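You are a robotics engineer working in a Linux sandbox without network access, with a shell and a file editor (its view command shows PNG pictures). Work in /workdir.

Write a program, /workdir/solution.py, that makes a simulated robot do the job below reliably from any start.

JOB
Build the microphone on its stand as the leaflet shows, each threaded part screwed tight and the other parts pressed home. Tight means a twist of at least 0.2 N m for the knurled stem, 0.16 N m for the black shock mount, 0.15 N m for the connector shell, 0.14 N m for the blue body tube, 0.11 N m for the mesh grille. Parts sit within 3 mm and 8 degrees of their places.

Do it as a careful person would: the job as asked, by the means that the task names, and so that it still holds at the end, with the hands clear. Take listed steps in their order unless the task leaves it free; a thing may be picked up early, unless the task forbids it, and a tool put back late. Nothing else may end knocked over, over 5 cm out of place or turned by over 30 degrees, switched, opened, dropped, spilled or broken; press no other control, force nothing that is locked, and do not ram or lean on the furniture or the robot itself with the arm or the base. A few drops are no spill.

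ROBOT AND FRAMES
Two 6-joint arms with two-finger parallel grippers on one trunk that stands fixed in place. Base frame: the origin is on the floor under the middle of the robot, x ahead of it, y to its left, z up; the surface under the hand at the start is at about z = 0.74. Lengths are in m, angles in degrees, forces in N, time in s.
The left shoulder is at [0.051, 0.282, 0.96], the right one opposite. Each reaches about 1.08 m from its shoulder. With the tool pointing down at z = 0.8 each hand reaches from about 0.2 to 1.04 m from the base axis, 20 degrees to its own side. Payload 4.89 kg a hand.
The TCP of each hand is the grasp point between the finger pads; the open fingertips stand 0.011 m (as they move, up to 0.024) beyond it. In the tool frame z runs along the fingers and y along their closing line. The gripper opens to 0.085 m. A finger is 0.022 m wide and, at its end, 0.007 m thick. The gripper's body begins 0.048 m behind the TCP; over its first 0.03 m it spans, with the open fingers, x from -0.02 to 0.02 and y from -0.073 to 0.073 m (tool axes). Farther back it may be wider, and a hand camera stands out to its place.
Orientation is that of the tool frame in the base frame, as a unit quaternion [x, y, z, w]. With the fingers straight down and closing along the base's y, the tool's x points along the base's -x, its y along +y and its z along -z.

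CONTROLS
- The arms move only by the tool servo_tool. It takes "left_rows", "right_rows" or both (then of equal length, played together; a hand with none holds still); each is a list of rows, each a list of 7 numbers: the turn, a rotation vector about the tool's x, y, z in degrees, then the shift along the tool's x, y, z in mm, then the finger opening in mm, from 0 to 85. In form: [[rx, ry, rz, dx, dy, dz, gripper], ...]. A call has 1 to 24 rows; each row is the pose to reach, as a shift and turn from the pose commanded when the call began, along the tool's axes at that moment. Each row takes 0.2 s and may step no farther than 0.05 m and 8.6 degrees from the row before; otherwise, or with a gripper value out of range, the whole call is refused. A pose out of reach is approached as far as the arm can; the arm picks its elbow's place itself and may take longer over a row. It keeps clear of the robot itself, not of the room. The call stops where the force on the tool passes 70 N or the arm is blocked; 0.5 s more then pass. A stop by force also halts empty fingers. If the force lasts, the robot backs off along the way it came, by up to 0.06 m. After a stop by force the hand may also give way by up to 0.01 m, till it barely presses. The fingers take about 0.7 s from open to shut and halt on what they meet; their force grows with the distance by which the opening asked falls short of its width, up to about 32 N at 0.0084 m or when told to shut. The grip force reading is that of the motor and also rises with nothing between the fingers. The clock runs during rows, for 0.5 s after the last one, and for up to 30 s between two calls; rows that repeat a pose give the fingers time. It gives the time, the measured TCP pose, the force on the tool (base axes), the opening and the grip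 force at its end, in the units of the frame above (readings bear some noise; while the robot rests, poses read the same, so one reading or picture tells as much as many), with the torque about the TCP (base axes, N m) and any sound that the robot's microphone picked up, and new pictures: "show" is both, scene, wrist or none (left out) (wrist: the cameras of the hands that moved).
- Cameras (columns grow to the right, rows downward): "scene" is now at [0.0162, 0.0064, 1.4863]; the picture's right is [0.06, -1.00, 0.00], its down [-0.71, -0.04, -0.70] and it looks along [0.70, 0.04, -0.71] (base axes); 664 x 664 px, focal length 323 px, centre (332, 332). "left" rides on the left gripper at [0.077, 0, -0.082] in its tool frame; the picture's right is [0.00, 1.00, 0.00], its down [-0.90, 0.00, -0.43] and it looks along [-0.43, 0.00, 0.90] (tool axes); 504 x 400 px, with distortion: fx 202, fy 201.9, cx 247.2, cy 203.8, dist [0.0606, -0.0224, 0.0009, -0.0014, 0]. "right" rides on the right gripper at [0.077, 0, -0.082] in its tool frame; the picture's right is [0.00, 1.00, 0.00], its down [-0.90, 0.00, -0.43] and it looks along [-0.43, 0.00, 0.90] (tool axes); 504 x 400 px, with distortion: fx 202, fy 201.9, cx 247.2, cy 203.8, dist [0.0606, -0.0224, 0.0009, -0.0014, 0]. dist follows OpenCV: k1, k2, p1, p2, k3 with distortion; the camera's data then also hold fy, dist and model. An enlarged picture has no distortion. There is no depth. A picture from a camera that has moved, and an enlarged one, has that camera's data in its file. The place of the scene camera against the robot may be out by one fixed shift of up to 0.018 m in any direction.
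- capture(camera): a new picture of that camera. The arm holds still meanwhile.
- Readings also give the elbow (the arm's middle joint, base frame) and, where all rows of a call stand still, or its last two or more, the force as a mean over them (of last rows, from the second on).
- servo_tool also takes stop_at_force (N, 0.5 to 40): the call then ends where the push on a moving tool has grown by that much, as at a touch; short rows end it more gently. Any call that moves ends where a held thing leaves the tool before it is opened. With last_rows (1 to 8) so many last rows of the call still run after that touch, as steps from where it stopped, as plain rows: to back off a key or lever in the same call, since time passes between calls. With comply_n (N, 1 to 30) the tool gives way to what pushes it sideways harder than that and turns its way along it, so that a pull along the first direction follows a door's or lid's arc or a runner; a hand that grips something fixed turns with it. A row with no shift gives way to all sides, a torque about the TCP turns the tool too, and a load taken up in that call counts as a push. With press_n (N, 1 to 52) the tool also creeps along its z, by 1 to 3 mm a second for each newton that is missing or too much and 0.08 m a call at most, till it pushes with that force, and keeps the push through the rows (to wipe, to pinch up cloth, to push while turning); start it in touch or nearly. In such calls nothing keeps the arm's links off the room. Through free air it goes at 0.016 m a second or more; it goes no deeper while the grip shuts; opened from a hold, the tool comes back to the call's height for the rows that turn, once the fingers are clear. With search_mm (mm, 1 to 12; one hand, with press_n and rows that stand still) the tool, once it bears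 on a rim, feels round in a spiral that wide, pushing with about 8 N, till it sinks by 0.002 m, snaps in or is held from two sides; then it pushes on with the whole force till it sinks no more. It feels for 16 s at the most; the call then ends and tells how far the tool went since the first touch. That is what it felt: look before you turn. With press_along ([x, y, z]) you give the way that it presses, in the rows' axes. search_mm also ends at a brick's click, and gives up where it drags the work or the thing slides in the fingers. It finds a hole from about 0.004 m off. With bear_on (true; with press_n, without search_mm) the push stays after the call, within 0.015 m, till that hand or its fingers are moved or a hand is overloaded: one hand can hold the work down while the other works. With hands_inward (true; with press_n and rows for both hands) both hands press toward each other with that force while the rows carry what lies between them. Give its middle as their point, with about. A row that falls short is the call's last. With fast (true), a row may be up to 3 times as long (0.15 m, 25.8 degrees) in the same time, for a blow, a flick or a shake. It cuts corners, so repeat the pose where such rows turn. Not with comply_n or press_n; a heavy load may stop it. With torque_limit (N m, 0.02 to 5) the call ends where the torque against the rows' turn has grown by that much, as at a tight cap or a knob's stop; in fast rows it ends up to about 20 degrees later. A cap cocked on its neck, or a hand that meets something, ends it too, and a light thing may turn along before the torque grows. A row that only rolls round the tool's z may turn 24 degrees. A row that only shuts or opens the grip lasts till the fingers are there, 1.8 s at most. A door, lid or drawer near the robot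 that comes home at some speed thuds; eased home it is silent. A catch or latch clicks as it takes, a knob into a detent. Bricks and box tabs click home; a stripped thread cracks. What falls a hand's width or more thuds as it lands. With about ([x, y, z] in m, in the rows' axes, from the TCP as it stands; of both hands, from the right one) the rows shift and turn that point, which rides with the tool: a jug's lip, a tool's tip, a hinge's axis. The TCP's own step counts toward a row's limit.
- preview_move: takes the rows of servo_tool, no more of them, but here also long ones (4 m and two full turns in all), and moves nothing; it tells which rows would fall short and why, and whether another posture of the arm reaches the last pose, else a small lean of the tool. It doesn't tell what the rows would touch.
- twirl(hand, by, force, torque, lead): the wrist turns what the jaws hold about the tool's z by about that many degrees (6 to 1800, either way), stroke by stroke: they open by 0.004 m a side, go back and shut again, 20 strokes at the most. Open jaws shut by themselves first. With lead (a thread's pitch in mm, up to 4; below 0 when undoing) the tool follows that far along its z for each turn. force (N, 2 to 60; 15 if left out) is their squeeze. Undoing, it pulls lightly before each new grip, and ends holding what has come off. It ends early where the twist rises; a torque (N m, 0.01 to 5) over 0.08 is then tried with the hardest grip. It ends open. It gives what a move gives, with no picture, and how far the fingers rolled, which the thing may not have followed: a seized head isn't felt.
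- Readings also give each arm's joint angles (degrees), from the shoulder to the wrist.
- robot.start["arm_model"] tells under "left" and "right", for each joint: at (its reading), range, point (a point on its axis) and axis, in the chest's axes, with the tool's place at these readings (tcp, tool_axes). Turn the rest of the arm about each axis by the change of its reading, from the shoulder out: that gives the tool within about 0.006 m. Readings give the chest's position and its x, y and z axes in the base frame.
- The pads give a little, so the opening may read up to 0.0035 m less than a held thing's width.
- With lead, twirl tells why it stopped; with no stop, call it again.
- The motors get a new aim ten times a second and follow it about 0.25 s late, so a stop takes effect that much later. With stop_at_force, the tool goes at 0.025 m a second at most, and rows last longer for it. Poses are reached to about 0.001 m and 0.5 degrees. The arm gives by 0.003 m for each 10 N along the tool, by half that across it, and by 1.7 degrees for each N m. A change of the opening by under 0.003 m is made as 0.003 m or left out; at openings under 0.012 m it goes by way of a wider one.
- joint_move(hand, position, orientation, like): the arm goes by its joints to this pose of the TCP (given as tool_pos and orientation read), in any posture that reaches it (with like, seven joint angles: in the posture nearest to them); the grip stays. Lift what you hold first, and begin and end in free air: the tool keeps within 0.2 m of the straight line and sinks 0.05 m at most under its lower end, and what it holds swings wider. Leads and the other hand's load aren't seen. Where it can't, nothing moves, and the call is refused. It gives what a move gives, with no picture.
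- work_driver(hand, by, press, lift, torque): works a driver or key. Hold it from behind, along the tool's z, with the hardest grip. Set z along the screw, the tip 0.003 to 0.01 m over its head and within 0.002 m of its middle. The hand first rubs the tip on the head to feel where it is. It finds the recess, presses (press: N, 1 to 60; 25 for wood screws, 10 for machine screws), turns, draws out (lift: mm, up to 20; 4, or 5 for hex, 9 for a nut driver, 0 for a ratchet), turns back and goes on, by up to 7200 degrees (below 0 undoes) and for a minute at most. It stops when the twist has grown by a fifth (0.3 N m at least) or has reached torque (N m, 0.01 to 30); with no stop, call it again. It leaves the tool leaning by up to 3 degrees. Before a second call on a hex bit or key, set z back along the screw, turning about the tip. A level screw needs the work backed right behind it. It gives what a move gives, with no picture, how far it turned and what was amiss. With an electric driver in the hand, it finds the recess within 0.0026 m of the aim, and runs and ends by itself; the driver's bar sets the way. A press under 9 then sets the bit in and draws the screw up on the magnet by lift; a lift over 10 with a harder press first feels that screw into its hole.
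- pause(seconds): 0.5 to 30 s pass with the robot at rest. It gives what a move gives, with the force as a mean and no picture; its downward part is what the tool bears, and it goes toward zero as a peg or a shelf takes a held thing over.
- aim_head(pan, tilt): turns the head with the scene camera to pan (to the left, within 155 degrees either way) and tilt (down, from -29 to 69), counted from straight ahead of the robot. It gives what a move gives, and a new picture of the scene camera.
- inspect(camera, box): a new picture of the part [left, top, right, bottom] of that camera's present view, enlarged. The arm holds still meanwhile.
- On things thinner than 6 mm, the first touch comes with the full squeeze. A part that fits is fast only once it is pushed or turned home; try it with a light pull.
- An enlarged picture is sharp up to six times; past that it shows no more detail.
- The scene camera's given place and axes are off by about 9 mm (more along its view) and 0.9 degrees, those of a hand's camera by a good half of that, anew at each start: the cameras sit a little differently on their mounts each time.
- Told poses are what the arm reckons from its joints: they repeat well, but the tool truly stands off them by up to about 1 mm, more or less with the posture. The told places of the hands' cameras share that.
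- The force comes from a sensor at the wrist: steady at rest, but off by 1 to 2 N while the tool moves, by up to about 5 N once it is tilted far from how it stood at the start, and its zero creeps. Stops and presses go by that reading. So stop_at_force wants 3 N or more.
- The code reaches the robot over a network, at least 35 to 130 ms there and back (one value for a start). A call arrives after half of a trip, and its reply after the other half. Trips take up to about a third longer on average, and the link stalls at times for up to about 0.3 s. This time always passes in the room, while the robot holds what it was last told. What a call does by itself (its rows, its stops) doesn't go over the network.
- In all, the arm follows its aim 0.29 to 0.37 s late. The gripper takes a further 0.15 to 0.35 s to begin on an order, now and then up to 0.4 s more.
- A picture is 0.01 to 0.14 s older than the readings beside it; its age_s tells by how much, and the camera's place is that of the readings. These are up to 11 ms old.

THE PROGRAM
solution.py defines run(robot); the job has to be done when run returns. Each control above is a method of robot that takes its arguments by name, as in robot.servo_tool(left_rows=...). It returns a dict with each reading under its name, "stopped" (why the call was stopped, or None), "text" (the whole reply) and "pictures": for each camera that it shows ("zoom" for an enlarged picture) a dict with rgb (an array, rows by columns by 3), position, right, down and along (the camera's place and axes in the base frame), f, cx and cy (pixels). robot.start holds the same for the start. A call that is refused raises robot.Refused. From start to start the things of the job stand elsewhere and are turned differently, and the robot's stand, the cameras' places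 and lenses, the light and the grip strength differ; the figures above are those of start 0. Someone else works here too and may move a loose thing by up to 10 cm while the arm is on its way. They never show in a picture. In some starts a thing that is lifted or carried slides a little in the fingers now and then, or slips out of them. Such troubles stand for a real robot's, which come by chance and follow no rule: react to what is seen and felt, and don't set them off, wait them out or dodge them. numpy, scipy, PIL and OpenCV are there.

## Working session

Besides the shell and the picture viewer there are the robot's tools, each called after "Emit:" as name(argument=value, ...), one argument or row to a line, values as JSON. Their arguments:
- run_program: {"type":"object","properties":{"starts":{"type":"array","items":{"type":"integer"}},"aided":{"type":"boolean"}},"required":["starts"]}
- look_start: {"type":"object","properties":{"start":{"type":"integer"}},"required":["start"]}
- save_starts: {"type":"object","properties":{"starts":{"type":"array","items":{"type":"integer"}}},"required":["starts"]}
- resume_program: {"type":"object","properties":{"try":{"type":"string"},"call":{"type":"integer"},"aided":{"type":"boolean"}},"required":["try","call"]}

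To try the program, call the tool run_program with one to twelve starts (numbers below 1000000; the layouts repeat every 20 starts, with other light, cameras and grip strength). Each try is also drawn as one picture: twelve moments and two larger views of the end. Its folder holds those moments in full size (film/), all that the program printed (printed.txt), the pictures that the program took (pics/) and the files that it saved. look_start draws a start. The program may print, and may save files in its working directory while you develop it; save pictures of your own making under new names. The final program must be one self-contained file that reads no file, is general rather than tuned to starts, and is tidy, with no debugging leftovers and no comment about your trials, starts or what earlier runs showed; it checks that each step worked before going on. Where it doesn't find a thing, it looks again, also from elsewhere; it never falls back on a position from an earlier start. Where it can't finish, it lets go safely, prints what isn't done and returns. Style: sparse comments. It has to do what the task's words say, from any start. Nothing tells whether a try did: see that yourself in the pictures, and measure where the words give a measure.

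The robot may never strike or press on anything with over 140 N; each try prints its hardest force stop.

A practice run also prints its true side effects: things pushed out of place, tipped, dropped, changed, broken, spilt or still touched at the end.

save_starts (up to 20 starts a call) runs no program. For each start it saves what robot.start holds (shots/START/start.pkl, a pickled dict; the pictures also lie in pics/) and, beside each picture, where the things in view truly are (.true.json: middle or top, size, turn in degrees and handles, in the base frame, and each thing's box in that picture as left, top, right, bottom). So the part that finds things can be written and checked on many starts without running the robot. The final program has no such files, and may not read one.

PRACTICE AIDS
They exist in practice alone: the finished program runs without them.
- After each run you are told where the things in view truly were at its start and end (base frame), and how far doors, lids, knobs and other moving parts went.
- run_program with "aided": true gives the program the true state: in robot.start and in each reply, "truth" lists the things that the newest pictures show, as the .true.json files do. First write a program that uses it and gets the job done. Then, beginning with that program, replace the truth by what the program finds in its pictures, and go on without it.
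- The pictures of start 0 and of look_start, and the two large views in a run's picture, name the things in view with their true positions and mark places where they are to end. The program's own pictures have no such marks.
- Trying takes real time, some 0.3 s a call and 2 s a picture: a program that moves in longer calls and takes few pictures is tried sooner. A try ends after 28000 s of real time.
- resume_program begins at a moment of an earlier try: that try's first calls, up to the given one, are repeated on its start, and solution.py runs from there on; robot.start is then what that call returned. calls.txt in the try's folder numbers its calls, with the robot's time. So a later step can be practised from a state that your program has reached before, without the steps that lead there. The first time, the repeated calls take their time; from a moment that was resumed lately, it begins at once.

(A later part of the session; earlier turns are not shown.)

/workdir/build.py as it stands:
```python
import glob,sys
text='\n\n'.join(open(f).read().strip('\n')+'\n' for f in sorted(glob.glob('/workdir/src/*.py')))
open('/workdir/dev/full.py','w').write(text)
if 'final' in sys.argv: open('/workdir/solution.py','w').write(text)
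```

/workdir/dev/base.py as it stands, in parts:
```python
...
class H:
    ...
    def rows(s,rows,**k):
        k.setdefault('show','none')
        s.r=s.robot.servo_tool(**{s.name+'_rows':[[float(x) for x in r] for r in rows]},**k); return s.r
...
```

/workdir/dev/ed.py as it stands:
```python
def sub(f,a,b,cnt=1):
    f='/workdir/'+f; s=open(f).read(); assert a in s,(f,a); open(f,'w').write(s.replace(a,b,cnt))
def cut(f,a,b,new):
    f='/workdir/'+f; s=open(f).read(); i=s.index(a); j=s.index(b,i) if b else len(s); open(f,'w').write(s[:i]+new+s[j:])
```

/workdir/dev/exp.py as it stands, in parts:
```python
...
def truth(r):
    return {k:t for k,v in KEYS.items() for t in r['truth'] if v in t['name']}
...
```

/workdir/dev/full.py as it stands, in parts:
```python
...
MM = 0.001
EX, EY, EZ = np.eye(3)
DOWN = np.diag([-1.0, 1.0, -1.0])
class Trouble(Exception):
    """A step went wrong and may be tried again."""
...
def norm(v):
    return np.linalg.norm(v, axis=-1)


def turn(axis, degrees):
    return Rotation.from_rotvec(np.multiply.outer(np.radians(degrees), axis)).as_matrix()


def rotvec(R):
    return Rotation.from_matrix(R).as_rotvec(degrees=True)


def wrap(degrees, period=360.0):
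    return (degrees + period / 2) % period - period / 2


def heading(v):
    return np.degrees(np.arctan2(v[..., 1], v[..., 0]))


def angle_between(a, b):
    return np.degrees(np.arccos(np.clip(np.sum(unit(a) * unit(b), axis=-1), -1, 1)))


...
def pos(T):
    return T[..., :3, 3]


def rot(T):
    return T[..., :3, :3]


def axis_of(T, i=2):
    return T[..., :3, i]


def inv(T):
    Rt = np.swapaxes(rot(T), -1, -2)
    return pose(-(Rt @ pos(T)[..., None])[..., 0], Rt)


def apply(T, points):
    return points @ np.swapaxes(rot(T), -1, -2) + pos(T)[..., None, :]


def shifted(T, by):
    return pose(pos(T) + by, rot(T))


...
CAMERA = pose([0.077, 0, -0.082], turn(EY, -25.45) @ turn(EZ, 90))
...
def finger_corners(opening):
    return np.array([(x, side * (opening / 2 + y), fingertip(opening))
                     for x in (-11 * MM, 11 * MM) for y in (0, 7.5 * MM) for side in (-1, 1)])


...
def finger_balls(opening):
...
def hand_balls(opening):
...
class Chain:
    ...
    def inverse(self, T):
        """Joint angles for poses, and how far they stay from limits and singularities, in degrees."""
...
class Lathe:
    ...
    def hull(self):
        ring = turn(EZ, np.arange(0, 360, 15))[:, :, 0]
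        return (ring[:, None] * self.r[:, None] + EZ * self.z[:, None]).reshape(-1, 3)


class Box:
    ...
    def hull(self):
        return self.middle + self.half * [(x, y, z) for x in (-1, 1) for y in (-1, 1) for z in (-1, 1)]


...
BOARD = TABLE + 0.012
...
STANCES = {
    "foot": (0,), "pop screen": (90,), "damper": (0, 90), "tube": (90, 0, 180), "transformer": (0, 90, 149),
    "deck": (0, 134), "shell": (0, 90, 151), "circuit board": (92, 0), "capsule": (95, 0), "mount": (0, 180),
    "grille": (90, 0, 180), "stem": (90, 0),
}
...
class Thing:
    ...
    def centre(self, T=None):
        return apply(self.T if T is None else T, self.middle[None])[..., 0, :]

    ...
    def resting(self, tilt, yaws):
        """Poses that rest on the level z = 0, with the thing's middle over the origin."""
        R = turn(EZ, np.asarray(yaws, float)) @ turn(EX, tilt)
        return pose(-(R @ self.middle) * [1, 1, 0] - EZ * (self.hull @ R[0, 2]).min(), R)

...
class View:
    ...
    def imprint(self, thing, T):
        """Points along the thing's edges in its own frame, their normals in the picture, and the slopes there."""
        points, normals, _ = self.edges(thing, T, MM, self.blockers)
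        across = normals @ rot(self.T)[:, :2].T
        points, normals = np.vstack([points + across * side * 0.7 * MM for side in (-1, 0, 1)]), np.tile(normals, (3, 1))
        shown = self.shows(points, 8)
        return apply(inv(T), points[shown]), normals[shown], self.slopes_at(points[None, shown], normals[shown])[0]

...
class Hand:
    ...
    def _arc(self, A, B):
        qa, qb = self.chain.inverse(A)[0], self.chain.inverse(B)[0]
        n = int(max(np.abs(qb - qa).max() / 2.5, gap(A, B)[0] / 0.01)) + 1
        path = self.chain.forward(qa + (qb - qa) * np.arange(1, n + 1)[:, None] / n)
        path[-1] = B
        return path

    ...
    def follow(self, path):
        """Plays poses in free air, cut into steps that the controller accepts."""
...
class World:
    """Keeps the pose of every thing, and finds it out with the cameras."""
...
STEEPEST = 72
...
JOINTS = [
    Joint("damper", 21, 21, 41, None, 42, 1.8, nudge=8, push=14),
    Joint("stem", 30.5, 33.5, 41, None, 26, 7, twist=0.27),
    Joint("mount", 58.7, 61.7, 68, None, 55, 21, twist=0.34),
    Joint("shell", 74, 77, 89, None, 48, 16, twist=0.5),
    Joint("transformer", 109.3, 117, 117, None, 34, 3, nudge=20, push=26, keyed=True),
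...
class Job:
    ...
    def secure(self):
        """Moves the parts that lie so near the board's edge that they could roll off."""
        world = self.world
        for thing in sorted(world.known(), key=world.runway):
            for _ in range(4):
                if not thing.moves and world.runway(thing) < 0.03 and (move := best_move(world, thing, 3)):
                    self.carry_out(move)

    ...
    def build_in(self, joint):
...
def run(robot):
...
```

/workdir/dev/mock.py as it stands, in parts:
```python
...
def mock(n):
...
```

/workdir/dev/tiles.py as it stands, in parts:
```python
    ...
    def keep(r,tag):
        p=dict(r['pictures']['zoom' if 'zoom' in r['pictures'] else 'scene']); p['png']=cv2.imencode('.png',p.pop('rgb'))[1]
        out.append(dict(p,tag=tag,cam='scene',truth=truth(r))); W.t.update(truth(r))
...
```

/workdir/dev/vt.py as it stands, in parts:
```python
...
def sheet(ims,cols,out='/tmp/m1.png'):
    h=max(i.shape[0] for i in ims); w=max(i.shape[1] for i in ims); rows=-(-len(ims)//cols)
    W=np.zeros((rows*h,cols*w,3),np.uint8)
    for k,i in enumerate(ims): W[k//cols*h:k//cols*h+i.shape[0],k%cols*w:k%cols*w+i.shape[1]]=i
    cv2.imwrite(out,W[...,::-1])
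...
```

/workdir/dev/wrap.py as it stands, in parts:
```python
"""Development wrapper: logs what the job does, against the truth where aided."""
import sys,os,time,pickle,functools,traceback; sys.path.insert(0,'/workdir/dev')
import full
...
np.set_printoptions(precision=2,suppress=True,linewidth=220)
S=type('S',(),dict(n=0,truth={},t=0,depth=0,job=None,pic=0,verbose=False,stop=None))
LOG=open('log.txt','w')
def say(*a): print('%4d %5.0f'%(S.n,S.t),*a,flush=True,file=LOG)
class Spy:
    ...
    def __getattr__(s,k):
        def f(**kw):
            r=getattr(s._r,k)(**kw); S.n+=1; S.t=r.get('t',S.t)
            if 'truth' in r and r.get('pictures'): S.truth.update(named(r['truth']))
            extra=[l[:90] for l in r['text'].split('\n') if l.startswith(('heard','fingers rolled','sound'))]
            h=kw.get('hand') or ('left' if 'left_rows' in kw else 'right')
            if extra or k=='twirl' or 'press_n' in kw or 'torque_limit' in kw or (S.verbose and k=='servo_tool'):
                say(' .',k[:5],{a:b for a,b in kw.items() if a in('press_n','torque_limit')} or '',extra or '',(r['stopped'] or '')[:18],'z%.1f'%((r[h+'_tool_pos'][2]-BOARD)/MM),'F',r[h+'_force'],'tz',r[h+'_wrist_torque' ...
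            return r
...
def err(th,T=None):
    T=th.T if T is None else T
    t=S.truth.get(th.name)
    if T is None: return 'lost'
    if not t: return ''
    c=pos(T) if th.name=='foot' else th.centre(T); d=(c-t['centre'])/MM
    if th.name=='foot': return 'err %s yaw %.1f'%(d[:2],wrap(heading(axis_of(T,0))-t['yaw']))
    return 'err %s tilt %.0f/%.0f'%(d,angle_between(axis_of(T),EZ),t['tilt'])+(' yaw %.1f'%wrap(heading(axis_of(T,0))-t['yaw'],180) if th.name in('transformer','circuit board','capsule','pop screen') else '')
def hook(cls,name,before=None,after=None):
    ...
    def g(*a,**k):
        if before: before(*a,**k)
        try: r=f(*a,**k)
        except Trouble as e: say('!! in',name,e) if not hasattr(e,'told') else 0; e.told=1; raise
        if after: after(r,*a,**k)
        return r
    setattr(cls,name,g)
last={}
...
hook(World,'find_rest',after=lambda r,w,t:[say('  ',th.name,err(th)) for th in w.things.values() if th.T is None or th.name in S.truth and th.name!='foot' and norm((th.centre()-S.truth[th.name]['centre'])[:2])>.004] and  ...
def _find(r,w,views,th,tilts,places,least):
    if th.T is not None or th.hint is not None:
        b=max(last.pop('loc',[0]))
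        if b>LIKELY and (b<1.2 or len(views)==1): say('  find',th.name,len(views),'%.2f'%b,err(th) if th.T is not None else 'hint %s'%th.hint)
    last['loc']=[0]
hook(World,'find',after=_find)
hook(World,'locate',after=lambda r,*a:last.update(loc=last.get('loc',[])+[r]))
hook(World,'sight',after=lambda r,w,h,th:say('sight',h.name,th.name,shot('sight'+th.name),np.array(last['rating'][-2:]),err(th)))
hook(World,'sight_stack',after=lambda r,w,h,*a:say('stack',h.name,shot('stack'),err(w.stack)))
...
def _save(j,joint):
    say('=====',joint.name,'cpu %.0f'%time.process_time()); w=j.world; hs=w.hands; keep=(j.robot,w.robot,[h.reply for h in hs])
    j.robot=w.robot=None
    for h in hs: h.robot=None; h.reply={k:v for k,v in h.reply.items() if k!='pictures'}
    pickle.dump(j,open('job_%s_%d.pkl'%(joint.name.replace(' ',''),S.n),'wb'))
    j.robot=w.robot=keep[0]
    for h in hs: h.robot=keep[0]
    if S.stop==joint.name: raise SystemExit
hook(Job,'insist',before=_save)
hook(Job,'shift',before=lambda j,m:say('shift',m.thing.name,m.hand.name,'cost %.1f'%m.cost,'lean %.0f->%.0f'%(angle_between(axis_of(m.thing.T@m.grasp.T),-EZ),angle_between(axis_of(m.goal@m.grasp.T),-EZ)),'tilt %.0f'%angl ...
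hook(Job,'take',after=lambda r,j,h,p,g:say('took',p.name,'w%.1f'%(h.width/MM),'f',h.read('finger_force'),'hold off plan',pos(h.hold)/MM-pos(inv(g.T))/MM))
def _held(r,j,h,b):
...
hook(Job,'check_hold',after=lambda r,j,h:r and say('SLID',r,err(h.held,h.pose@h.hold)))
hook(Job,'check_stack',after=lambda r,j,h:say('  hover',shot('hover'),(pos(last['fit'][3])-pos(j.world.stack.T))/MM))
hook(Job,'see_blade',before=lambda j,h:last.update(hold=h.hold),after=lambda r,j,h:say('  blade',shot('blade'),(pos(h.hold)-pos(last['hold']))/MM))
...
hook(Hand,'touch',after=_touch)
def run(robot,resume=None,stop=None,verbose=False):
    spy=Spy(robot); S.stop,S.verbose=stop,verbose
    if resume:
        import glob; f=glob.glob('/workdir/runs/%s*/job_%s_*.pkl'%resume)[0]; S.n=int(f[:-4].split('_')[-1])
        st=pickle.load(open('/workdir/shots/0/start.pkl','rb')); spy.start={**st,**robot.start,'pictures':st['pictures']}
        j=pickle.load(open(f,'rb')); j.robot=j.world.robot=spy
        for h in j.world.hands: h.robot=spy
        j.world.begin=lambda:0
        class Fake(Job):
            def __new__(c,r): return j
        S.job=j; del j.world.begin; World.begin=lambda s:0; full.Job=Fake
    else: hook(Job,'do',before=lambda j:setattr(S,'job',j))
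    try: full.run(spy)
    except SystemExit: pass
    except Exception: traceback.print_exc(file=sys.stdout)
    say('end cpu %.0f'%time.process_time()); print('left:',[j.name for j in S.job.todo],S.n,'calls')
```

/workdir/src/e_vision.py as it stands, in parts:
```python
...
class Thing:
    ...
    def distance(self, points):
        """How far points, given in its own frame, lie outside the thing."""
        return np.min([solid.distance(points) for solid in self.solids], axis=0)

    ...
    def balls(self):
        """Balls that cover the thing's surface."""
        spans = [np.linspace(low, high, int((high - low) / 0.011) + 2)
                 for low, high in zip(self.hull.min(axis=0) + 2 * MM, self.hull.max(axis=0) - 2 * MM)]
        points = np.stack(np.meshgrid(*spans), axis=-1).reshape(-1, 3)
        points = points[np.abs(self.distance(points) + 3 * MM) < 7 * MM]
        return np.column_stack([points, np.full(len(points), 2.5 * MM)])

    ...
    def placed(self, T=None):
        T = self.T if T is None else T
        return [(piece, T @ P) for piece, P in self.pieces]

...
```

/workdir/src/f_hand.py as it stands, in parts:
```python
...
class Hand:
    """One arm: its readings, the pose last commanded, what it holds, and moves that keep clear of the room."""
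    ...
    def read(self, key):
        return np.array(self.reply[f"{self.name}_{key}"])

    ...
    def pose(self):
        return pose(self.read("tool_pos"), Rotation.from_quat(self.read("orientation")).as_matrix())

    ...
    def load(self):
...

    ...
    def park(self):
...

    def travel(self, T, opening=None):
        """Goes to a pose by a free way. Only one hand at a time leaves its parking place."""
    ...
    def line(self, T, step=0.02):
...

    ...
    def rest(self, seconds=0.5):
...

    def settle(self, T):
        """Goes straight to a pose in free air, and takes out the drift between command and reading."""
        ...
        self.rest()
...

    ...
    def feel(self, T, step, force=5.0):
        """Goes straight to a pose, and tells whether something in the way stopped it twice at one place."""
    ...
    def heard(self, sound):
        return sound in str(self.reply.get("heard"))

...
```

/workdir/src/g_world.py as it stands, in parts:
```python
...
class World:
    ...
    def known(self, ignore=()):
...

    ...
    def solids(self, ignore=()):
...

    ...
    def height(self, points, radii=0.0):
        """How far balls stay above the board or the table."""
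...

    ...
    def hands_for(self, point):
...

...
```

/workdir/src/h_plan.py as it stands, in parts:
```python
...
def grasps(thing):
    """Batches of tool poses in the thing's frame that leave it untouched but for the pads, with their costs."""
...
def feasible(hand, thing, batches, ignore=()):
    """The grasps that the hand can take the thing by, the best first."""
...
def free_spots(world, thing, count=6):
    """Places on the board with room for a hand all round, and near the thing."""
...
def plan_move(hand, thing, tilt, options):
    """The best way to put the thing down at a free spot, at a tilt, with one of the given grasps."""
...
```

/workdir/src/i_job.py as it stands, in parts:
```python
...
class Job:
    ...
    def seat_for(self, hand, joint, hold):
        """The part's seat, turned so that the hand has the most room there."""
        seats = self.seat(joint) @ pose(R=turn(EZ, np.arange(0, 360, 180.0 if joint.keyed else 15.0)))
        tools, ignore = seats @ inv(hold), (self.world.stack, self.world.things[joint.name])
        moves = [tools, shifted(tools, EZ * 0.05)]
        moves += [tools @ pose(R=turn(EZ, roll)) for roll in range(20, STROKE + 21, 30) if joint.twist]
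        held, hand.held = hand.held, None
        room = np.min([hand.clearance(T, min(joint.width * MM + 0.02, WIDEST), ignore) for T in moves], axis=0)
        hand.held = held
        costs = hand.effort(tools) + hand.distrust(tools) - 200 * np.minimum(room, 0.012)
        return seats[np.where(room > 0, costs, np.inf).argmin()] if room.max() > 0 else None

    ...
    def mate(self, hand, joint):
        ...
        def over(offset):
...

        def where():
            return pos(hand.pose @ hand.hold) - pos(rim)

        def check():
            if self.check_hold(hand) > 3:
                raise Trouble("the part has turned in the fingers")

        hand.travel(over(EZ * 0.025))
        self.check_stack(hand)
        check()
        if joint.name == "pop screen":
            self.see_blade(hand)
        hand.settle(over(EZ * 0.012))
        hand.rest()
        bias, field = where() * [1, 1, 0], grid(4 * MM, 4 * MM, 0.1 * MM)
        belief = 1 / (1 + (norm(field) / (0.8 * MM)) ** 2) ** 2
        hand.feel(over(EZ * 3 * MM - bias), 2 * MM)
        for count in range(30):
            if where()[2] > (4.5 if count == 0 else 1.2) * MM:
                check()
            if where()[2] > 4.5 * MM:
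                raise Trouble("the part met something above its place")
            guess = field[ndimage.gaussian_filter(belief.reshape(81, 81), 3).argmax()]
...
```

```bash
cd /workdir; cat > /tmp/e6.py <<'EOF'
import sys; sys.path.insert(0,'/workdir/dev')
from ed import *
sub('src/f_hand.py','''return sound in str(self.reply.get("heard"))''','''return any(line.startswith("heard") and sound in line for line in self.reply["text"].splitlines())''')
f='dev/wrap.py'
sub(f,"r=getattr(s._r,k)(**kw); S.n+=1; S.t=r.get('t',S.t)","""if S.troubles>S.limit or S.n>2600: say('GUARD'); raise SystemExit
            r=getattr(s._r,k)(**kw); S.n+=1; S.t=r.get('t',S.t)
            if k=='inspect': S.pic=r['pictures']['zoom']""")
sub(f,"verbose=False,stop=None))","verbose=False,stop=None,troubles=0,limit=4,holds=[]))")
sub(f,"if extra or k=='twirl' or 'press_n'","if k=='twirl' and not r['stopped']: S.tw=getattr(S,'tw',[])+[r['fingers rolled']]\n            elif k=='twirl': say(' . twirl',sum(getattr(S,'tw',[])),'+',r['fingers rolled'],r['stopped'][:18],'z%.1f'%((r[h+'_tool_pos'][2]-BOARD)/MM),'j6',r[h+'_joint angles'][6],'w%.1f'%(r[h+'_width']/MM)); S.tw=[]\n            elif r.get('stopped') and not ('stop_at_force' in kw or 'torque_limit' in kw): say(' . STOP',r['stopped'][:150],r[h+'_force'])\n            elif extra or 'press_n'")
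sub(f,"except Trouble as e: say('!! in',name,e) if not hasattr(e,'told') else 0; e.told=1; raise","""except Trouble as e:
            if not hasattr(e,'told'): say('!! in',name,e,[f.name for f in traceback.extract_tb(e.__traceback__)[1:] if f.name!='g'])
            e.told=1; S.troubles+=name=='build_in' or name=='secure'; raise""")
cut(f,"def _find(r","hook(World,'locate'","""def _find(r,w,views,th,tilts,places):
    if r[1] is not None and (r[0]<.9 or len(views)==1): say('  find',th.name,len(views),'%.2f'%r[0],err(th,r[1]))
hook(World,'find',after=_find)
""")
cut(f,"hook(World,'locate'","hook(World,'sight',","")
sub(f,"keep=(j.robot,w.robot,[h.reply for h in hs])\n    j.robot=w.robot=None","keep=(w.robot,[h.reply for h in hs])\n    w.robot=None")
sub(f,"j.robot=w.robot=keep[0]","w.robot=keep[0]")
sub(f,"j.robot=j.world.robot=spy","j.world.robot=spy")
sub(f,"hook(Job,'shift',before=lambda j,m:say('shift'","hook(Job,'build_in'); hook(Job,'secure')\nhook(Job,'carry_out',before=lambda j,m:m.thing.seen_by is m.hand and say('shift'")
cut(f,"hook(Job,'take'","hook(Job,'check_stack'","""def dump(h,kind,**k):
    p={a:b for a,b in S.pic.items() if a!='rgb'}; p['png']=cv2.imencode('.jpg',S.pic['rgb'],[1,97])[1]
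    S.holds.append(dict(k,kind=kind,n=S.n,pic=p,tool=h.pose,hold=h.hold,width=h.width,fix=h.eye.fix,mat=h.eye.mat,name=h.held.name,truth=S.truth.get(h.held.name)))
    pickle.dump(S.holds,open('holds.pkl','wb'))
hook(Job,'take',after=lambda r,j,h,p,g:(say('took',p.name,'w%.1f'%(h.width/MM),'f',h.read('finger_force'),'marks',len(h.imprint[0]),err(p,h.pose@h.hold)),dump(h,'take')))
hook(View,'likeness',after=lambda r,*a:last.update(like=last['like']+[r]))
def _held(r,j,h):
    b=last['hold']; p=h.held; L=np.array(last['like']); dump(h,'check',before=b)
    d=(p.centre(h.hold)-p.centre(b))/MM
    if len(L): say('  SLID' if r or norm(d)>.1 else '  hold','%.2f/%.2f'%(L[24,10*L.shape[1]//51],L.max()),*([d,r] if r or norm(d)>.1 else []),err(p,h.pose@h.hold))
hook(Job,'check_hold',before=lambda j,h:last.update(hold=h.hold,like=[]),after=_held)
def _tight(r,j,h,joint):
    if S.truth and S.verbose: h.robot.capture(camera=h.name); say('   yaws',[(k,S.truth[k]['yaw']) for k in ('foot','stem','mount','shell','tube','grille') if k in S.truth and (k==joint.name or k not in j.world.things or k=='foot')])
hook(Job,'tighten',before=lambda j,h,jo:_tight(0,j,h,jo),after=_tight)
""")
sub(f," or (S.verbose and k=='servo_tool')","")
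sub(f,"def run(robot,resume=None,stop=None,verbose=False):\n    spy=Spy(robot); S.stop,S.verbose=stop,verbose","def run(robot,resume=None,stop=None,verbose=False,limit=4):\n    spy=Spy(robot); S.stop,S.verbose,S.limit=stop,verbose,limit")
EOF
python /tmp/e6.py; python build.py; cd /tmp && python -c "
import sys; sys.path.insert(0,'/workdir/dev'); import wrap"; cd /workdir; cat > dev/dry.py <<'EOF'
"""Dry run of the planner: perfect robot, no vision."""
from mock import *
import full
class Dry(Mock):
    class Refused(Exception): pass
    def __init__(s,n): super().__init__(n); s.rows=0; s.hands={}
    def servo_tool(s,left_rows=None,right_rows=None,**k):
        h=s.hands['left' if left_rows else 'right']; rows=np.array(left_rows or right_rows); s.rows+=len(rows)+3
        T=h.aim@pose(rows[-1,3:6]*MM,Rotation.from_rotvec(rows[-1,:3],degrees=True).as_matrix())
        return {**h.reply,'stopped':None,'text':'',h.name+'_tool_pos':pos(T),h.name+'_orientation':Rotation.from_matrix(rot(T)).as_quat(),h.name+'_width':getattr(s,'w',None) or rows[-1,6]*MM}
def look(w,hand,thing,radius,distance,point=None):
    w.look(hand,thing.centre() if point is None else point,radius,2,distance,thing); thing.seen_by=hand
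Hand.rest=lambda h,s=0:0
Hand.picture=lambda h,p,r:type('V',(),dict(T=h.pose@CAMERA,blockers=[],imprint=lambda *a:0))()
World.sight=lambda w,h,t:look(w,h,t,t.reach+.02,.05+t.centre()[2]-BOARD)
World.sight_stack=lambda w,h,v,half=0:setattr(w.stack,'seen_by',h)
World.find_socket=lambda *a:0
full.fit=lambda *a,**k:np.ones(2)
full.search=lambda *a,**k:0
full.rate=lambda v,t,s,p,*a:np.zeros((1,len(p)))
World.survey=lambda w:[h.park() for h in w.hands]
Job.check_hold=lambda j,h:0
Job.check_stack=Job.see_blade=lambda j,h:0
Hand.twirl=lambda h,d,l:(900,True)
Job.tighten=lambda *a:True
_take=Job.take
def take(j,h,p,g):
    grip=Hand.grip
    def gr(h,o): h.robot.w=g.width; grip(h,o); h.robot.w=None
    Hand.grip=gr
    try: _take(j,h,p,g)
    finally: Hand.grip=grip
Job.take=take
_co=Job.carry_out
def co(j,m):
    if m.thing.seen_by is m.hand: out.append('%s%s%s(%.1f %d>%d w%d)'%(m.thing.name[:4],'^' if angle_between(axis_of(m.goal),EZ)<5 and m.thing.tilt>5 else '~',m.hand.name[0],m.cost,angle_between(axis_of(m.thing.T@m.grasp.T),-EZ),angle_between(axis_of(m.goal@m.grasp.T),-EZ),m.grasp.width/MM))
    _co(j,m)
Job.carry_out=co
def build(n,seed=0):
    W,T=mock(n); r=Dry(n); W.robot=r; rng=np.random.default_rng(seed*100+n)
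    for h in W.hands:
        h.robot=r; r.hands[h.name]=h; h.reply=r.servo_tool(**{h.name+'_rows':[[0]*6+[85]]})
    for th in W.things.values():
        if th.T is None:
            th.T=pose([0,0,5]); th.T=shifted(th.resting(STANCES[th.name][0],[rng.uniform(0,360)])[0],W.bench.T[:3,:3]@[.33,-.1,0]+pos(W.bench.T))
        elif seed and th.name not in('foot','pop screen'):
            c=pose(th.centre()); th.T=shifted(c@pose(R=turn(EZ,rng.normal(0,8)))@inv(c)@th.T,rng.normal(0,.002,3)*[1,1,0])
    j=Job(r); j.world=W; return j
if __name__=='__main__':
  for a in sys.argv[1:]:
    n,seed=int(a)%20,int(a)//20; j=build(n,seed); out=[]; t0=time.time()
    try:
        for joint in JOINTS:
            j.secure(); j.build_in(joint)
    except Trouble as e:
        import traceback; out.append('FAIL %s: %s %s'%(joint.name,e,[f.name for f in traceback.extract_tb(e.__traceback__)[2:]]))
    print(a,' '.join(out),'%.0fs %d rows'%(time.time()-t0,j.world.robot.rows),flush=True)
EOF
cd dev; export OMP_NUM_THREADS=1; (timeout 550 python dry.py 0 1 2 3 4 5 6 7 8 9 > /tmp/a1.txt 2>&1 &  timeout 550 python dry.py 10 11 12 13 14 15 16 17 18 19 > /tmp/a2.txt 2>&1; wait); cat /tmp/a1.txt /tmp/a2.txt
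```

```text
0 tube~r(3.3 9>9 w47) stem^l(3.0 39>50 w26) circ^l(2.8 42>49 w30) tube^l(4.3 19>70 w47) FAIL tube: the left hand has no free way ['mate', 'travel'] 27s 2933 rows
1 stem^l(3.2 30>59 w26) gril~r(4.7 19>19 w50) FAIL circuit board: no hand can get at the circuit board ['prepare', 'next_move'] 32s 1925 rows
2 tube~r(3.2 10>10 w47) stem^l(2.9 40>49 w26) FAIL circuit board: no hand can get at the circuit board ['prepare', 'next_move'] 13s 1900 rows
3 stem^l(3.0 19>70 w26) circ~r(4.7 1>1 w30) circ^l(4.4 32>59 w30) tube~r(4.0 30>30 w47) tube^r(2.3 40>49 w47) FAIL tube: the right hand has no free way ['mate', 'travel'] 25s 2978 rows
4 stem~l(3.4 0>0 w26) stem^l(3.1 39>50 w26) circ^r(3.8 42>49 w30) tube^r(2.8 19>70 w47) FAIL tube: the right hand has no free way ['mate', 'travel'] 12s 2751 rows
5 gril^r(2.2 39>50 w50) stem^l(3.0 39>50 w26) circ~r(5.0 18>18 w30) circ^l(4.8 32>59 w30) tube^r(2.2 39>50 w47) FAIL tube: the right hand has no free way ['mate', 'travel'] 20s 3002 rows
6 stem^r(3.0 39>50 w26) circ~r(4.7 1>1 w30) caps~r(7.0 35>35 w32) circ~r(7.7 1>1 w30) circ~r(10.8 1>1 w30) caps^r(12.0 45>50 w32) circ~r(13.7 1>1 w30) circ^l(5.2 21>70 w30) tube~r(5.0 15>14 w47) tube^l(4.3 19>70 w47) FAIL tube: the right hand has no free way ['mate', 'travel'] 45s 3888 rows
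7 stem~l(3.6 9>9 w26) stem~l(6.5 10>10 w26) stem~l(9.5 9>9 w26) stem~l(12.5 10>10 w26) stem~l(15.5 9>9 w26) stem~l(18.5 10>10 w26) stem~l(21.5 9>9 w26) stem~l(24.5 10>10 w26) stem~l(27.5 9>9 w26) stem~l(30.5 10>10 w26) stem~l(33.5 9>9 w26) stem~l(36.5 10>10 w26) FAIL stem: the stem can't be got ready ['prepare'] 30s 1979 rows
8 stem^r(2.9 39>50 w26) circ~l(5.1 1>1 w30) circ~l(8.2 1>1 w30) circ~l(11.2 1>1 w30) circ~l(14.2 1>1 w30) circ~l(17.2 1>1 w30) circ~l(20.2 1>1 w30) circ~l(23.2 1>1 w30) circ~l(26.2 1>1 w30) FAIL circuit board: the circuit board can't be got ready ['prepare'] 34s 3990 rows
9 stem~l(3.4 0>0 w26) stem^l(3.2 19>70 w26) circ^r(3.8 41>50 w30) tube^r(2.4 29>60 w47) FAIL tube: the right hand has no free way ['mate', 'travel'] 11s 2772 rows
10 stem~r(3.4 0>0 w26) stem^l(3.4 39>50 w26) circ^r(3.8 42>49 w30) tube^r(2.2 40>49 w47) FAIL tube: the right hand has no free way ['mate', 'travel'] 16s 2787 rows
11 stem~r(3.4 0>0 w26) stem^r(5.1 33>59 w26) circ~l(5.3 1>1 w30) circ^r(3.8 42>49 w30) tube~r(3.2 0>0 w47) gril~r(5.7 19>19 w71) tube~r(6.1 0>0 w47) tube~r(9.2 0>0 w47) tube~r(12.1 0>0 w47) tube~r(15.3 0>0 w47) tube~r(18.3 0>0 w47) tube~r(21.3 0>0 w47) tube~r(24.3 0>0 w47) tube~r(27.3 0>0 w47) tube~r(30.3 0>0 w47) tube~r(33.3 0>0 w47) FAIL tube: the tube can't be got ready ['prepare'] 77s 4682 rows
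12 stem^l(3.0 40>49 w26) circ^r(3.8 42>49 w30) tube~r(3.2 10>10 w47) tube^l(2.2 40>49 w47) FAIL tube: the left hand has no free way ['mate', 'travel'] 14s 2643 rows
13 stem~l(3.4 0>0 w26) stem^l(3.0 40>49 w26) circ^r(3.8 42>49 w30) tube^r(2.2 39>50 w47) FAIL tube: the right hand has no free way ['mate', 'travel'] 13s 2747 rows
14 gril^r(2.7 19>70 w50) stem^l(3.0 40>49 w26) circ~r(4.8 1>1 w30) tube~r(5.4 14>15 w47) circ~r(7.7 1>1 w30) circ~r(10.8 1>1 w30) tube~r(11.6 20>20 w47) circ~r(13.7 1>1 w30) caps~r(6.0 14>14 w32) caps~r(12.2 4>4 w32) circ~r(16.6 1>1 w30) caps~r(19.0 4>4 w32) circ~r(19.6 1>1 w30) circ~r(22.8 1>1 w30) FAIL circuit board: the circuit board can't be got ready ['prepare'] 60s 3652 rows
15 stem~l(3.4 0>0 w26) stem^l(3.0 40>49 w26) circ^r(3.9 41>50 w30) tube~r(3.3 9>9 w47) tube^l(4.3 19>70 w47) FAIL tube: the left hand has no free way ['mate', 'travel'] 24s 2936 rows
16 gril^r(2.2 39>50 w50) stem^l(2.9 39>50 w26) circ^r(4.0 32>59 w30) tube~l(3.7 9>9 w47) tube^l(4.0 29>60 w47) FAIL tube: the right hand has no free way ['mate', 'travel'] 40s 3216 rows
17 tube~r(4.0 20>20 w47) stem^l(3.2 30>59 w26) circ^r(3.9 51>40 w30) tube^l(3.3 19>70 w47) FAIL tube: the right hand has no free way ['mate', 'travel'] 31s 2852 rows
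18 stem^l(3.0 40>49 w26) circ~r(5.5 1>1 w30) circ^l(3.8 42>50 w30) tube^r(3.5 19>70 w47) FAIL tube: the right hand has no free way ['mate', 'travel'] 15s 2907 rows
19 stem^l(2.9 40>49 w26) circ~r(5.9 10>10 w49) circ^l(4.3 41>50 w30) tube^r(2.2 40>49 w47) FAIL tube: the right hand has no free way ['mate', 'travel'] 18s 2780 rows
```

```bash
cd /workdir; cat > /tmp/e7.py <<'EOF'
import sys; sys.path.insert(0,'/workdir/dev')
from ed import *
f='src/i_job.py'
sub(f,'''        hand.travel(over(EZ * 0.025))
''','''        top = apply(self.world.stack.T, self.world.stack.hull)[:, 2].max()
        hand.travel(over(EZ * (0.025 if joint.name == "pop screen" else top - pos(rim)[2] + 0.02)))
''')
sub(f,'''        hand.settle(over(EZ * 0.012))
        hand.rest()
''','''        if hand.feel(over(EZ * 0.014), 4 * MM):
            raise Trouble("the part met something above its place")
        hand.settle(over(EZ * 0.012))
        hand.rest()
''')
sub(f,"moves = [tools, shifted(tools, EZ * 0.05)]","moves = [shifted(tools, EZ * rise) for rise in (0, 0.04, 0.09)]")
EOF
python /tmp/e7.py; python build.py; cat >> dev/mock.py <<'EOF'
def topview(W,spots=(),title=''):
    im=np.full((330,480,3),255,np.uint8); B=inv(W.bench.T); px=lambda P:((apply(B,P)[:,:2]*[1,-1]+[.48,.33])*500).astype(np.int32)
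    cv2.polylines(im,[px(apply(W.bench.T,np.array([[x*.4,y*.265,0] for x,y in((1,1),(1,-1),(-1,-1),(-1,1))])))],1,(0,0,0))
    for p,T in W.bench.placed()[1:]: cv2.polylines(im,[cv2.convexHull(px(apply(T,p.hull())))],1,(120,120,120))
    for th in W.known():
        cv2.fillPoly(im,[cv2.convexHull(px(apply(th.T,th.hull)))],(170,200,255) if th.tilt>10 else (200,200,200))
        a=px(apply(th.T,np.array([[0,0,0],[0,0,th.hull[:,2].max()]]))); cv2.arrowedLine(im,tuple(a[0]),tuple(a[1]),(255,0,0)); cv2.putText(im,th.name[:4],tuple(a[0]),0,.35,(0,0,0))
    for u in px(np.array(spots)) if len(spots) else (): cv2.circle(im,tuple(u),3,(0,160,0),-1)
    for h in W.hands:
        u=px((h.chain.base*h.chain.mirror)[None])[0]; cv2.circle(im,(int(u[0]),325),4,(0,0,255),-1)
    cv2.putText(im,title,(3,12),0,.45,(0,0,0)); return im
EOF
cat > dev/t_dbg.py <<'EOF'
from dry import *
import dry; dry.out=[]
ims=[]
for n,name in ((7,'stem'),(8,'circuit board'),(11,'tube'),(14,'circuit board'),(1,'circuit board'),(2,'circuit board')):
    j=build(n)
    for joint in JOINTS:
        if joint.name==name: break
        j.secure(); j.build_in(joint)
    W=j.world; th=W.things[name]; ims.append(topview(W,free_spots(W,th),str(n)+' '+name))
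    for h in W.hands:
        o=feasible(h,th,grasps(th)); up=[g for g in o if angle_between(axis_of(g.T),-EZ)<STEEPEST]
        print(n,name,h.name,len(o),len(up),plan_move(h,th,0,o) is not None,pos(inv(W.bench.T)@th.T)/MM)
sheet(ims,2)
EOF
cd dev; OMP_NUM_THREADS=1 python t_dbg.py
```

```text
7 stem left 122 0 False [-288.932 -231.025   13.   ]
7 stem right 72 0 False [-288.932 -231.025   13.   ]
8 circuit board left 35 3 False [153.552 -62.627   5.846]
8 circuit board right 1 0 False [153.552 -62.627   5.846]
11 tube left 31 0 False [261.485  99.374  23.9  ]
11 tube right 692 4 True [261.485  99.374  23.9  ]
14 circuit board left 4 0 False [159.077  12.242   5.846]
14 circuit board right 5 0 False [159.077  12.242   5.846]
1 circuit board left 0 0 False [ 325.858 -221.283    5.846]
1 circuit board right 0 0 False [ 325.858 -221.283    5.846]
2 circuit board left 0 0 False [ 388.588 -304.116    5.846]
2 circuit board right 0 0 False [ 388.588 -304.116    5.846]
```

View /tmp/m1.png

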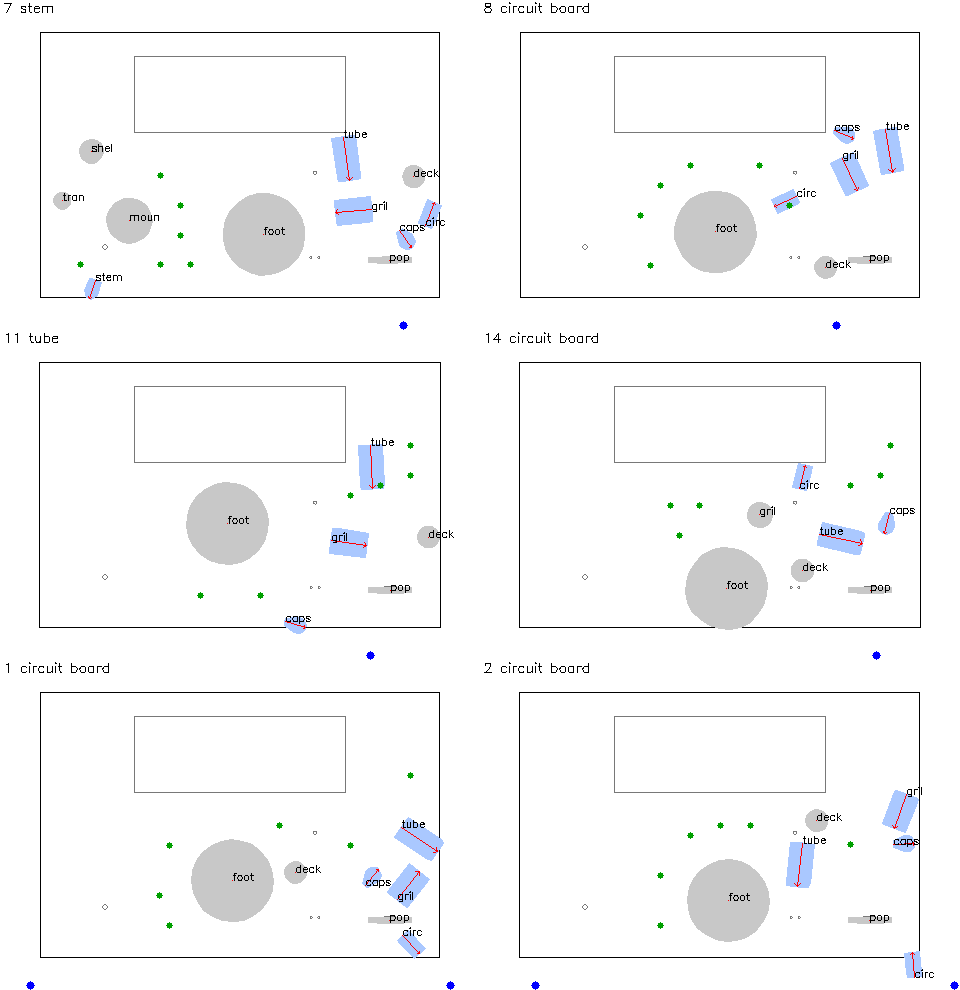

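```bash
cd /workdir/dev; cat > t_dbg.py <<'EOF'
from dry import *
import dry; dry.out=[]
def why(h,T,opening,ignore):
    W=h.world; q,slack=h.chain.inverse(T); r={'slack':slack*.01,'corner':W.height(apply(T,finger_corners(opening)),.7*MM).min()}
    named={'trunk':TRUNK,'room':[s.at(W.bench.T) for s in SURROUNDINGS],'leaflet':[W.bench.solids[1].at(W.bench.T)],'pegs':[s.at(W.bench.T) for s in W.bench.solids[2:]],**{t.name:[s.at(t.T) for s in t.solids] for t in W.known(ignore)}}
    for nm,b,m in (('hand',hand_balls(opening),.003),('arm',None,.012),('fing',finger_balls(opening),0)):
        c,rad=h.chain.balls(q) if b is None else (apply(T,b[:,:3]),b[:,3]); rad=rad+m
        r[nm+'-ground']=W.height(c,rad).min()
        for k,S in named.items(): r[nm+'-'+k]=min((s.distance(c)-rad-SKIN).min() for s in S)
        r[nm+'-other']=min((norm(c-b[:3])-rad-b[3]-.01).min() for b in h.other.parked)
    return {k:int(v/MM) for k,v in r.items() if v<0},q.astype(int)
if __name__=='__main__':
  for n,name in ((1,'circuit board'),(2,'circuit board'),(7,'stem')):
    j=build(n); W=j.world; th=W.things[name]; print(n,name,pos(th.T),'bench',pos(W.bench.T),heading(axis_of(W.bench.T,0)))
    for h in W.hands_for(th.centre())[:1]:
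        seen=set()
        for T,w,c in grasps(th):
            for t,cc in zip(T,c):
                P=th.T@t
                if abs(axis_of(P,1)[2])>.05 or W.height(apply(P,finger_corners(w)),.7*MM).min()<0: continue
                key=(w,int(angle_between(axis_of(t),-EZ)/5),axis_of(t,1)[0]>0,int(np.sign(axis_of(t,0)[2])))
                if key in seen or key[1]%2 and w<.04: continue
                seen.add(key); print(' ',h.name,'w%d'%(w/MM),'lean %d -> %d'%(angle_between(axis_of(P),-EZ),angle_between(axis_of(t),-EZ)),*why(h,P,w+.006,(th,)))
EOF
OMP_NUM_THREADS=1 python t_dbg.py 2>&1 | cut -c1-170; python - <<'EOF'
import pickle
m=pickle.load(open('/workdir/shots/0/start.pkl','rb'))['arm_model']['right']; print(m['range'])
EOF
```

```text
1 circuit board [ 0.392 -0.336  0.758] bench [ 0.625 -0.018  0.752] -92.0
  right w30 lean 68 -> 160 {'hand-ground': -46, 'hand-pegs': -2, 'hand-pop screen': -15, 'hand-capsule': -8, 'hand-grille': -22} [ 10  40 107  82 118 167]
  right w30 lean 58 -> 150 {'hand-ground': -21, 'hand-pop screen': -23, 'hand-capsule': -17, 'hand-grille': -12, 'arm-pop screen': -11} [  9  33 113  93 116 161]
  right w30 lean 48 -> 140 {'hand-pop screen': -30, 'hand-capsule': -8, 'arm-pop screen': -44} [  7  27 120 104 114 155]
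  right w30 lean 37 -> 130 {'hand-pop screen': -33, 'arm-pop screen': -44} [  4  21 127 116 111 149]
  right w30 lean 28 -> 120 {'hand-pop screen': -50, 'arm-pop screen': -50} [  1  15 133 127 107 143]
  right w30 lean 18 -> 110 {'hand-pop screen': -47, 'arm-pop screen': -68} [ -2  10 140 138 102 137]
  right w30 lean 8 -> 100 {'hand-pop screen': -22, 'arm-pop screen': -40} [ -8   6 147 149  96 131]
  right w30 lean 1 -> 90 {'slack': -22, 'hand-pop screen': -31, 'arm-pop screen': -10} [-15   4 154 160  88 123]
  right w30 lean 61 -> 30 {'slack': -280, 'hand-ground': -19} [ -84   85  180  218   44 -146]
  right w30 lean 21 -> 70 {'slack': -129} [-30   8 164 180  69 -70]
  right w30 lean 11 -> 80 {'slack': -65} [-20   5 158 169  79 -61]
  right w30 lean 11 -> 80 {'slack': -65, 'hand-pop screen': -33} [-20   5 158 169  79 118]
  right w30 lean 21 -> 70 {'slack': -129, 'hand-pop screen': -12} [-30   8 164 180  69 109]
  right w30 lean 31 -> 60 {'slack': -191} [-43  16 171 191  58  96]
  right w30 lean 41 -> 50 {'slack': -250} [-57  41 177 211  48  78]
  right w30 lean 51 -> 40 {'slack': -280} [-71  64 180 218  43  55]
  right w30 lean 71 -> 20 {'slack': -229, 'hand-ground': -3, 'hand-trunk': -18, 'arm-trunk': -32} [-94  72 174 182  47  17]
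  right w30 lean 18 -> 110 {'hand-pop screen': -47, 'arm-pop screen': -68} [ -2  10 140 138 102 -42]
  right w30 lean 28 -> 120 {'hand-pop screen': -50, 'arm-pop screen': -50} [  1  15 133 127 107 -36]
  right w30 lean 38 -> 130 {'hand-pop screen': -33, 'arm-pop screen': -44} [  4  21 127 116 111 -30]
  right w30 lean 47 -> 140 {'hand-pop screen': -22, 'arm-pop screen': -44} [  7  27 120 104 114 -24]
  right w30 lean 68 -> 160 {'hand-ground': -6, 'hand-pegs': -2, 'hand-pop screen': -21, 'hand-capsule': -8, 'hand-grille': -22} [ 10  40 107  82 118 -12]
  right w49 lean 1 -> 90 {'slack': -19, 'hand-pop screen': -13, 'arm-pop screen': -12} [ -12    5  153  160   88 -143]
  right w49 lean 10 -> 90 {'hand-pop screen': -14, 'arm-pop screen': -26} [ -17    5  149  147   83 -149]
  right w49 lean 10 -> 89 {'slack': -43, 'hand-pop screen': -13} [ -9   9 156 174  94  39]
  right w49 lean 10 -> 90 {'slack': -43, 'hand-pop screen': -13} [  -9    9  156  174   94 -140]
  right w49 lean 10 -> 89 {'hand-pop screen': -14, 'arm-pop screen': -26} [-17   5 149 147  83  30]
2 circuit board [ 0.308 -0.357  0.758] bench [0.638 0.009 0.752] -94.0
  right w30 lean 68 -> 160 {'slack': -1393, 'hand-ground': -46, 'hand-trunk': -53, 'arm-ground': -109, 'arm-trunk': -128, 'arm-tube': -13, 'fing-ground': -9} [ -32 -234  
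  right w30 lean 11 -> 80 {'arm-pop screen': -10, 'fing-ground': -3} [-12   6 150 144  92 -13]
  right w30 lean 71 -> 20 {'hand-ground': -27, 'hand-pegs': -4, 'hand-pop screen': -8, 'hand-tube': -46, 'arm-capsule': -1, 'arm-grille': -24, 'fing-ground': -3} [ -7  41
  right w30 lean 61 -> 30 {'slack': -7, 'hand-ground': -44, 'hand-pop screen': -1, 'hand-tube': -33, 'fing-ground': -1} [ -7  35 116  89  97 175]
  right w30 lean 11 -> 80 {'arm-pop screen': -10, 'fing-ground': -3} [-12   6 150 144  92 166]
  right w30 lean 68 -> 160 {'slack': -1393, 'hand-ground': -7, 'hand-trunk': -44, 'arm-ground': -109, 'arm-trunk': -128, 'arm-tube': -13, 'fing-ground': -9} [ -32 -234  1
  right w30 lean 58 -> 150 {'slack': -1279, 'hand-ground': -19, 'hand-trunk': -62, 'arm-ground': -173, 'arm-trunk': -133} [ -41 -222  158  -14   54  -26]
  right w30 lean 48 -> 140 {'slack': -1065, 'hand-trunk': -57, 'arm-ground': -269, 'arm-trunk': -178} [ -53 -201  163   -4   52  -42]
  right w30 lean 38 -> 130 {'slack': -789, 'hand-trunk': -33, 'arm-ground': -284, 'arm-trunk': -266} [ -61 -173  166   12   56  -56]
  right w30 lean 28 -> 120 {'slack': -1098, 'hand-trunk': -10, 'arm-ground': -286, 'arm-trunk': -240} [-33 179 180 382  74 -31]
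  right w30 lean 18 -> 110 {'slack': -215} [-23  24 173 214  82 -23]
  right w30 lean 21 -> 70 {'hand-pop screen': -11, 'arm-pop screen': -31} [-11   9 142 130  94 -11]
  right w30 lean 31 -> 60 {'hand-pop screen': -9, 'hand-tube': -2, 'arm-pop screen': -29, 'fing-ground': 0} [ -9  15 135 119  95  -9]
  right w30 lean 41 -> 50 {'hand-tube': -11, 'arm-pop screen': -27, 'fing-ground': -1} [ -8  21 128 108  96  -7]
  right w30 lean 51 -> 40 {'hand-tube': -20, 'arm-pop screen': -17, 'fing-ground': -3} [ -8  28 121  98  97  -5]
  right w30 lean 21 -> 70 {'hand-pop screen': -11, 'arm-pop screen': -31} [-11   9 142 130  94 168]
  right w30 lean 18 -> 110 {'slack': -215} [-23  24 173 214  82 156]
  right w30 lean 28 -> 120 {'slack': -1098, 'arm-ground': -286, 'arm-trunk': -240} [-33 179 180 382  74 148]
  right w30 lean 38 -> 130 {'slack': -789, 'hand-trunk': -6, 'arm-ground': -284, 'arm-trunk': -266} [ -61 -173  166   12   56  123]
  right w30 lean 47 -> 140 {'slack': -1065, 'hand-trunk': -26, 'arm-ground': -269, 'arm-trunk': -178} [ -53 -201  163   -4   52  137]
  right w30 lean 8 -> 100 {'slack': -128} [-18   1 164 174  87 -19]
  right w30 lean 1 -> 90 {'slack': -58} [-15   0 157 156  90 -16]
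  right w49 lean 1 -> 90 {'slack': -51, 'hand-tube': -8, 'fing-tube': -2} [-16   1 157 156  90  72]
  right w49 lean 10 -> 90 {'slack': -36, 'hand-tube': -8, 'fing-tube': -1} [ -7   4 155 159 100  81]
  right w49 lean 10 -> 89 {'slack': -53, 'hand-tube': -10} [ -22    0  157  150   81 -114]
  right w49 lean 10 -> 90 {'slack': -53, 'hand-tube': -10} [-22   0 157 150  81  65]
  right w49 lean 10 -> 89 {'slack': -36, 'hand-tube': -8, 'fing-tube': -1} [ -7   4 155 159 100 -98]
7 stem [0.282 0.208 0.765] bench [ 0.528 -0.068  0.752] -87.0
  left w26 lean 20 -> 110 {'slack': -45} [  17    8  141  129   89 -179]
  left w26 lean 10 -> 100 {'slack': -44} [  17    3  148  142   89 -179]
  left w26 lean 0 -> 90 {'slack': -43} [  17    1  155  157   89 -179]
  left w26 lean 9 -> 80 {'slack': -108} [  17    4  162  177   90 -179]
  left w26 lean 19 -> 70 {'slack': -175} [  18   19  169  209   90 -179]
  left w26 lean 19 -> 70 {'slack': -175} [ 18  19 169 209  90   0]
  left w26 lean 9 -> 80 {'slack': -108} [ 17   4 162 177  90   0]
  left w26 lean 20 -> 110 {} [ 17   8 141 129  89   0]
  left w26 lean 70 -> 160 {'slack': -48, 'hand-ground': -51, 'hand-mount': -17} [  17   39  109   79   89 -179]
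  left w26 lean 60 -> 150 {'slack': -48, 'hand-ground': -26, 'hand-mount': -24} [  17   33  115   88   89 -179]
  left w26 lean 50 -> 140 {'slack': -47, 'hand-ground': -1, 'hand-mount': -34} [  17   26  121   97   89 -179]
  left w26 lean 40 -> 130 {'slack': -46, 'hand-mount': -9} [  17   19  127  107   89 -179]
  left w26 lean 30 -> 120 {'slack': -46} [  17   13  134  117   89 -179]
  left w26 lean 29 -> 60 {'slack': -228, 'hand-trunk': -6} [  18   65  174  270   90 -178]
  left w26 lean 39 -> 50 {'slack': -467, 'hand-trunk': -12, 'arm-transformer': -26, 'arm-mount': -32} [  18  107  172  319   91 -178]
  left w26 lean 49 -> 40 {'slack': -574, 'hand-trunk': -20, 'arm-ground': -48, 'arm-trunk': -38, 'arm-pegs': -39, 'arm-transformer': -74, 'arm-mount': -81} [  19  114  16
  left w26 lean 69 -> 20 {'slack': -1512, 'hand-trunk': -62, 'arm-ground': -66, 'arm-trunk': -129, 'arm-pegs': -48, 'arm-damper': -15, 'arm-transformer': -56, 'arm-mount'
  left w26 lean 59 -> 30 {'slack': -1500, 'hand-ground': -14, 'hand-trunk': -77, 'arm-ground': -53, 'arm-trunk': -79, 'arm-pegs': -45, 'arm-damper': -1, 'arm-transformer'
  left w26 lean 30 -> 120 {} [ 17  13 134 117  89   0]
  left w26 lean 40 -> 130 {} [ 17  19 127 107  89   0]
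  left w26 lean 49 -> 140 {} [ 17  26 121  97  89   0]
  left w26 lean 70 -> 160 {'hand-ground': -11, 'hand-mount': -30} [ 17  39 109  79  89   0]
  left w38 lean 0 -> 90 {'slack': -46, 'hand-trunk': -7} [ 17   1 156 157  90  90]
  left w38 lean 9 -> 90 {'slack': -74, 'hand-trunk': -6} [  7  -1 159 156  80  80]
  left w38 lean 19 -> 90 {'hand-trunk': -12} [ 35   8 148 151 108 109]
[[-170.0, 170.0], [-95.0, 112.0], [0.0, 0.0], [2.0, 164.0], [-66.0, 273.0], [-170.0, 170.0], [-175.0, 175.0]]
```

```bash
cd /workdir; cat > solution.py <<'EOF'
import sys; sys.path.insert(0,'/workdir/dev')
from full import *
np.set_printoptions(precision=3,suppress=True,linewidth=200)
def run(robot):
    W=World(robot)
    for h in W.hands: h.follow([shifted(h.aim,EZ*.06),h.home])
    h=W.hands[1]
    def prev(B):
        path=h._arc(h.aim,B); path=path[::-1][::len(path)//12+1][::-1]
        local=inv(h.aim)@path
        rows=np.column_stack([rotvec(rot(local)),pos(local)/MM,np.full(len(local),50)])
        try: r=robot.preview_move(right_rows=rows.tolist()); return r['text'].replace('\n',' ')
        except robot.Refused as e: return 'REF '+str(e)
    first=True
    for y in (-.33,-.2,0):
      for lean in (0,25):
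        for roll in (0,90,180):
          out=[]
          for x in np.arange(.5,.16,-.015):
            B=pose([x,y,.80],turn(EY,-lean)@turn(EZ,roll+10)@DOWN); q,s=h.chain.inverse(B)
            if q[2]<148 or q[2]>166: continue
            t=prev(B)
            if first: print(t[:300]); first=False
            if 'short' in t and 'no row' not in t.lower(): out.append('%.2f %s %s'%(x,q.astype(int),t[:170])); break
            else: out.append('%d'%q[2])
          print(y,lean,roll,' '.join(out))
EOF
```

```text
(no output)
```

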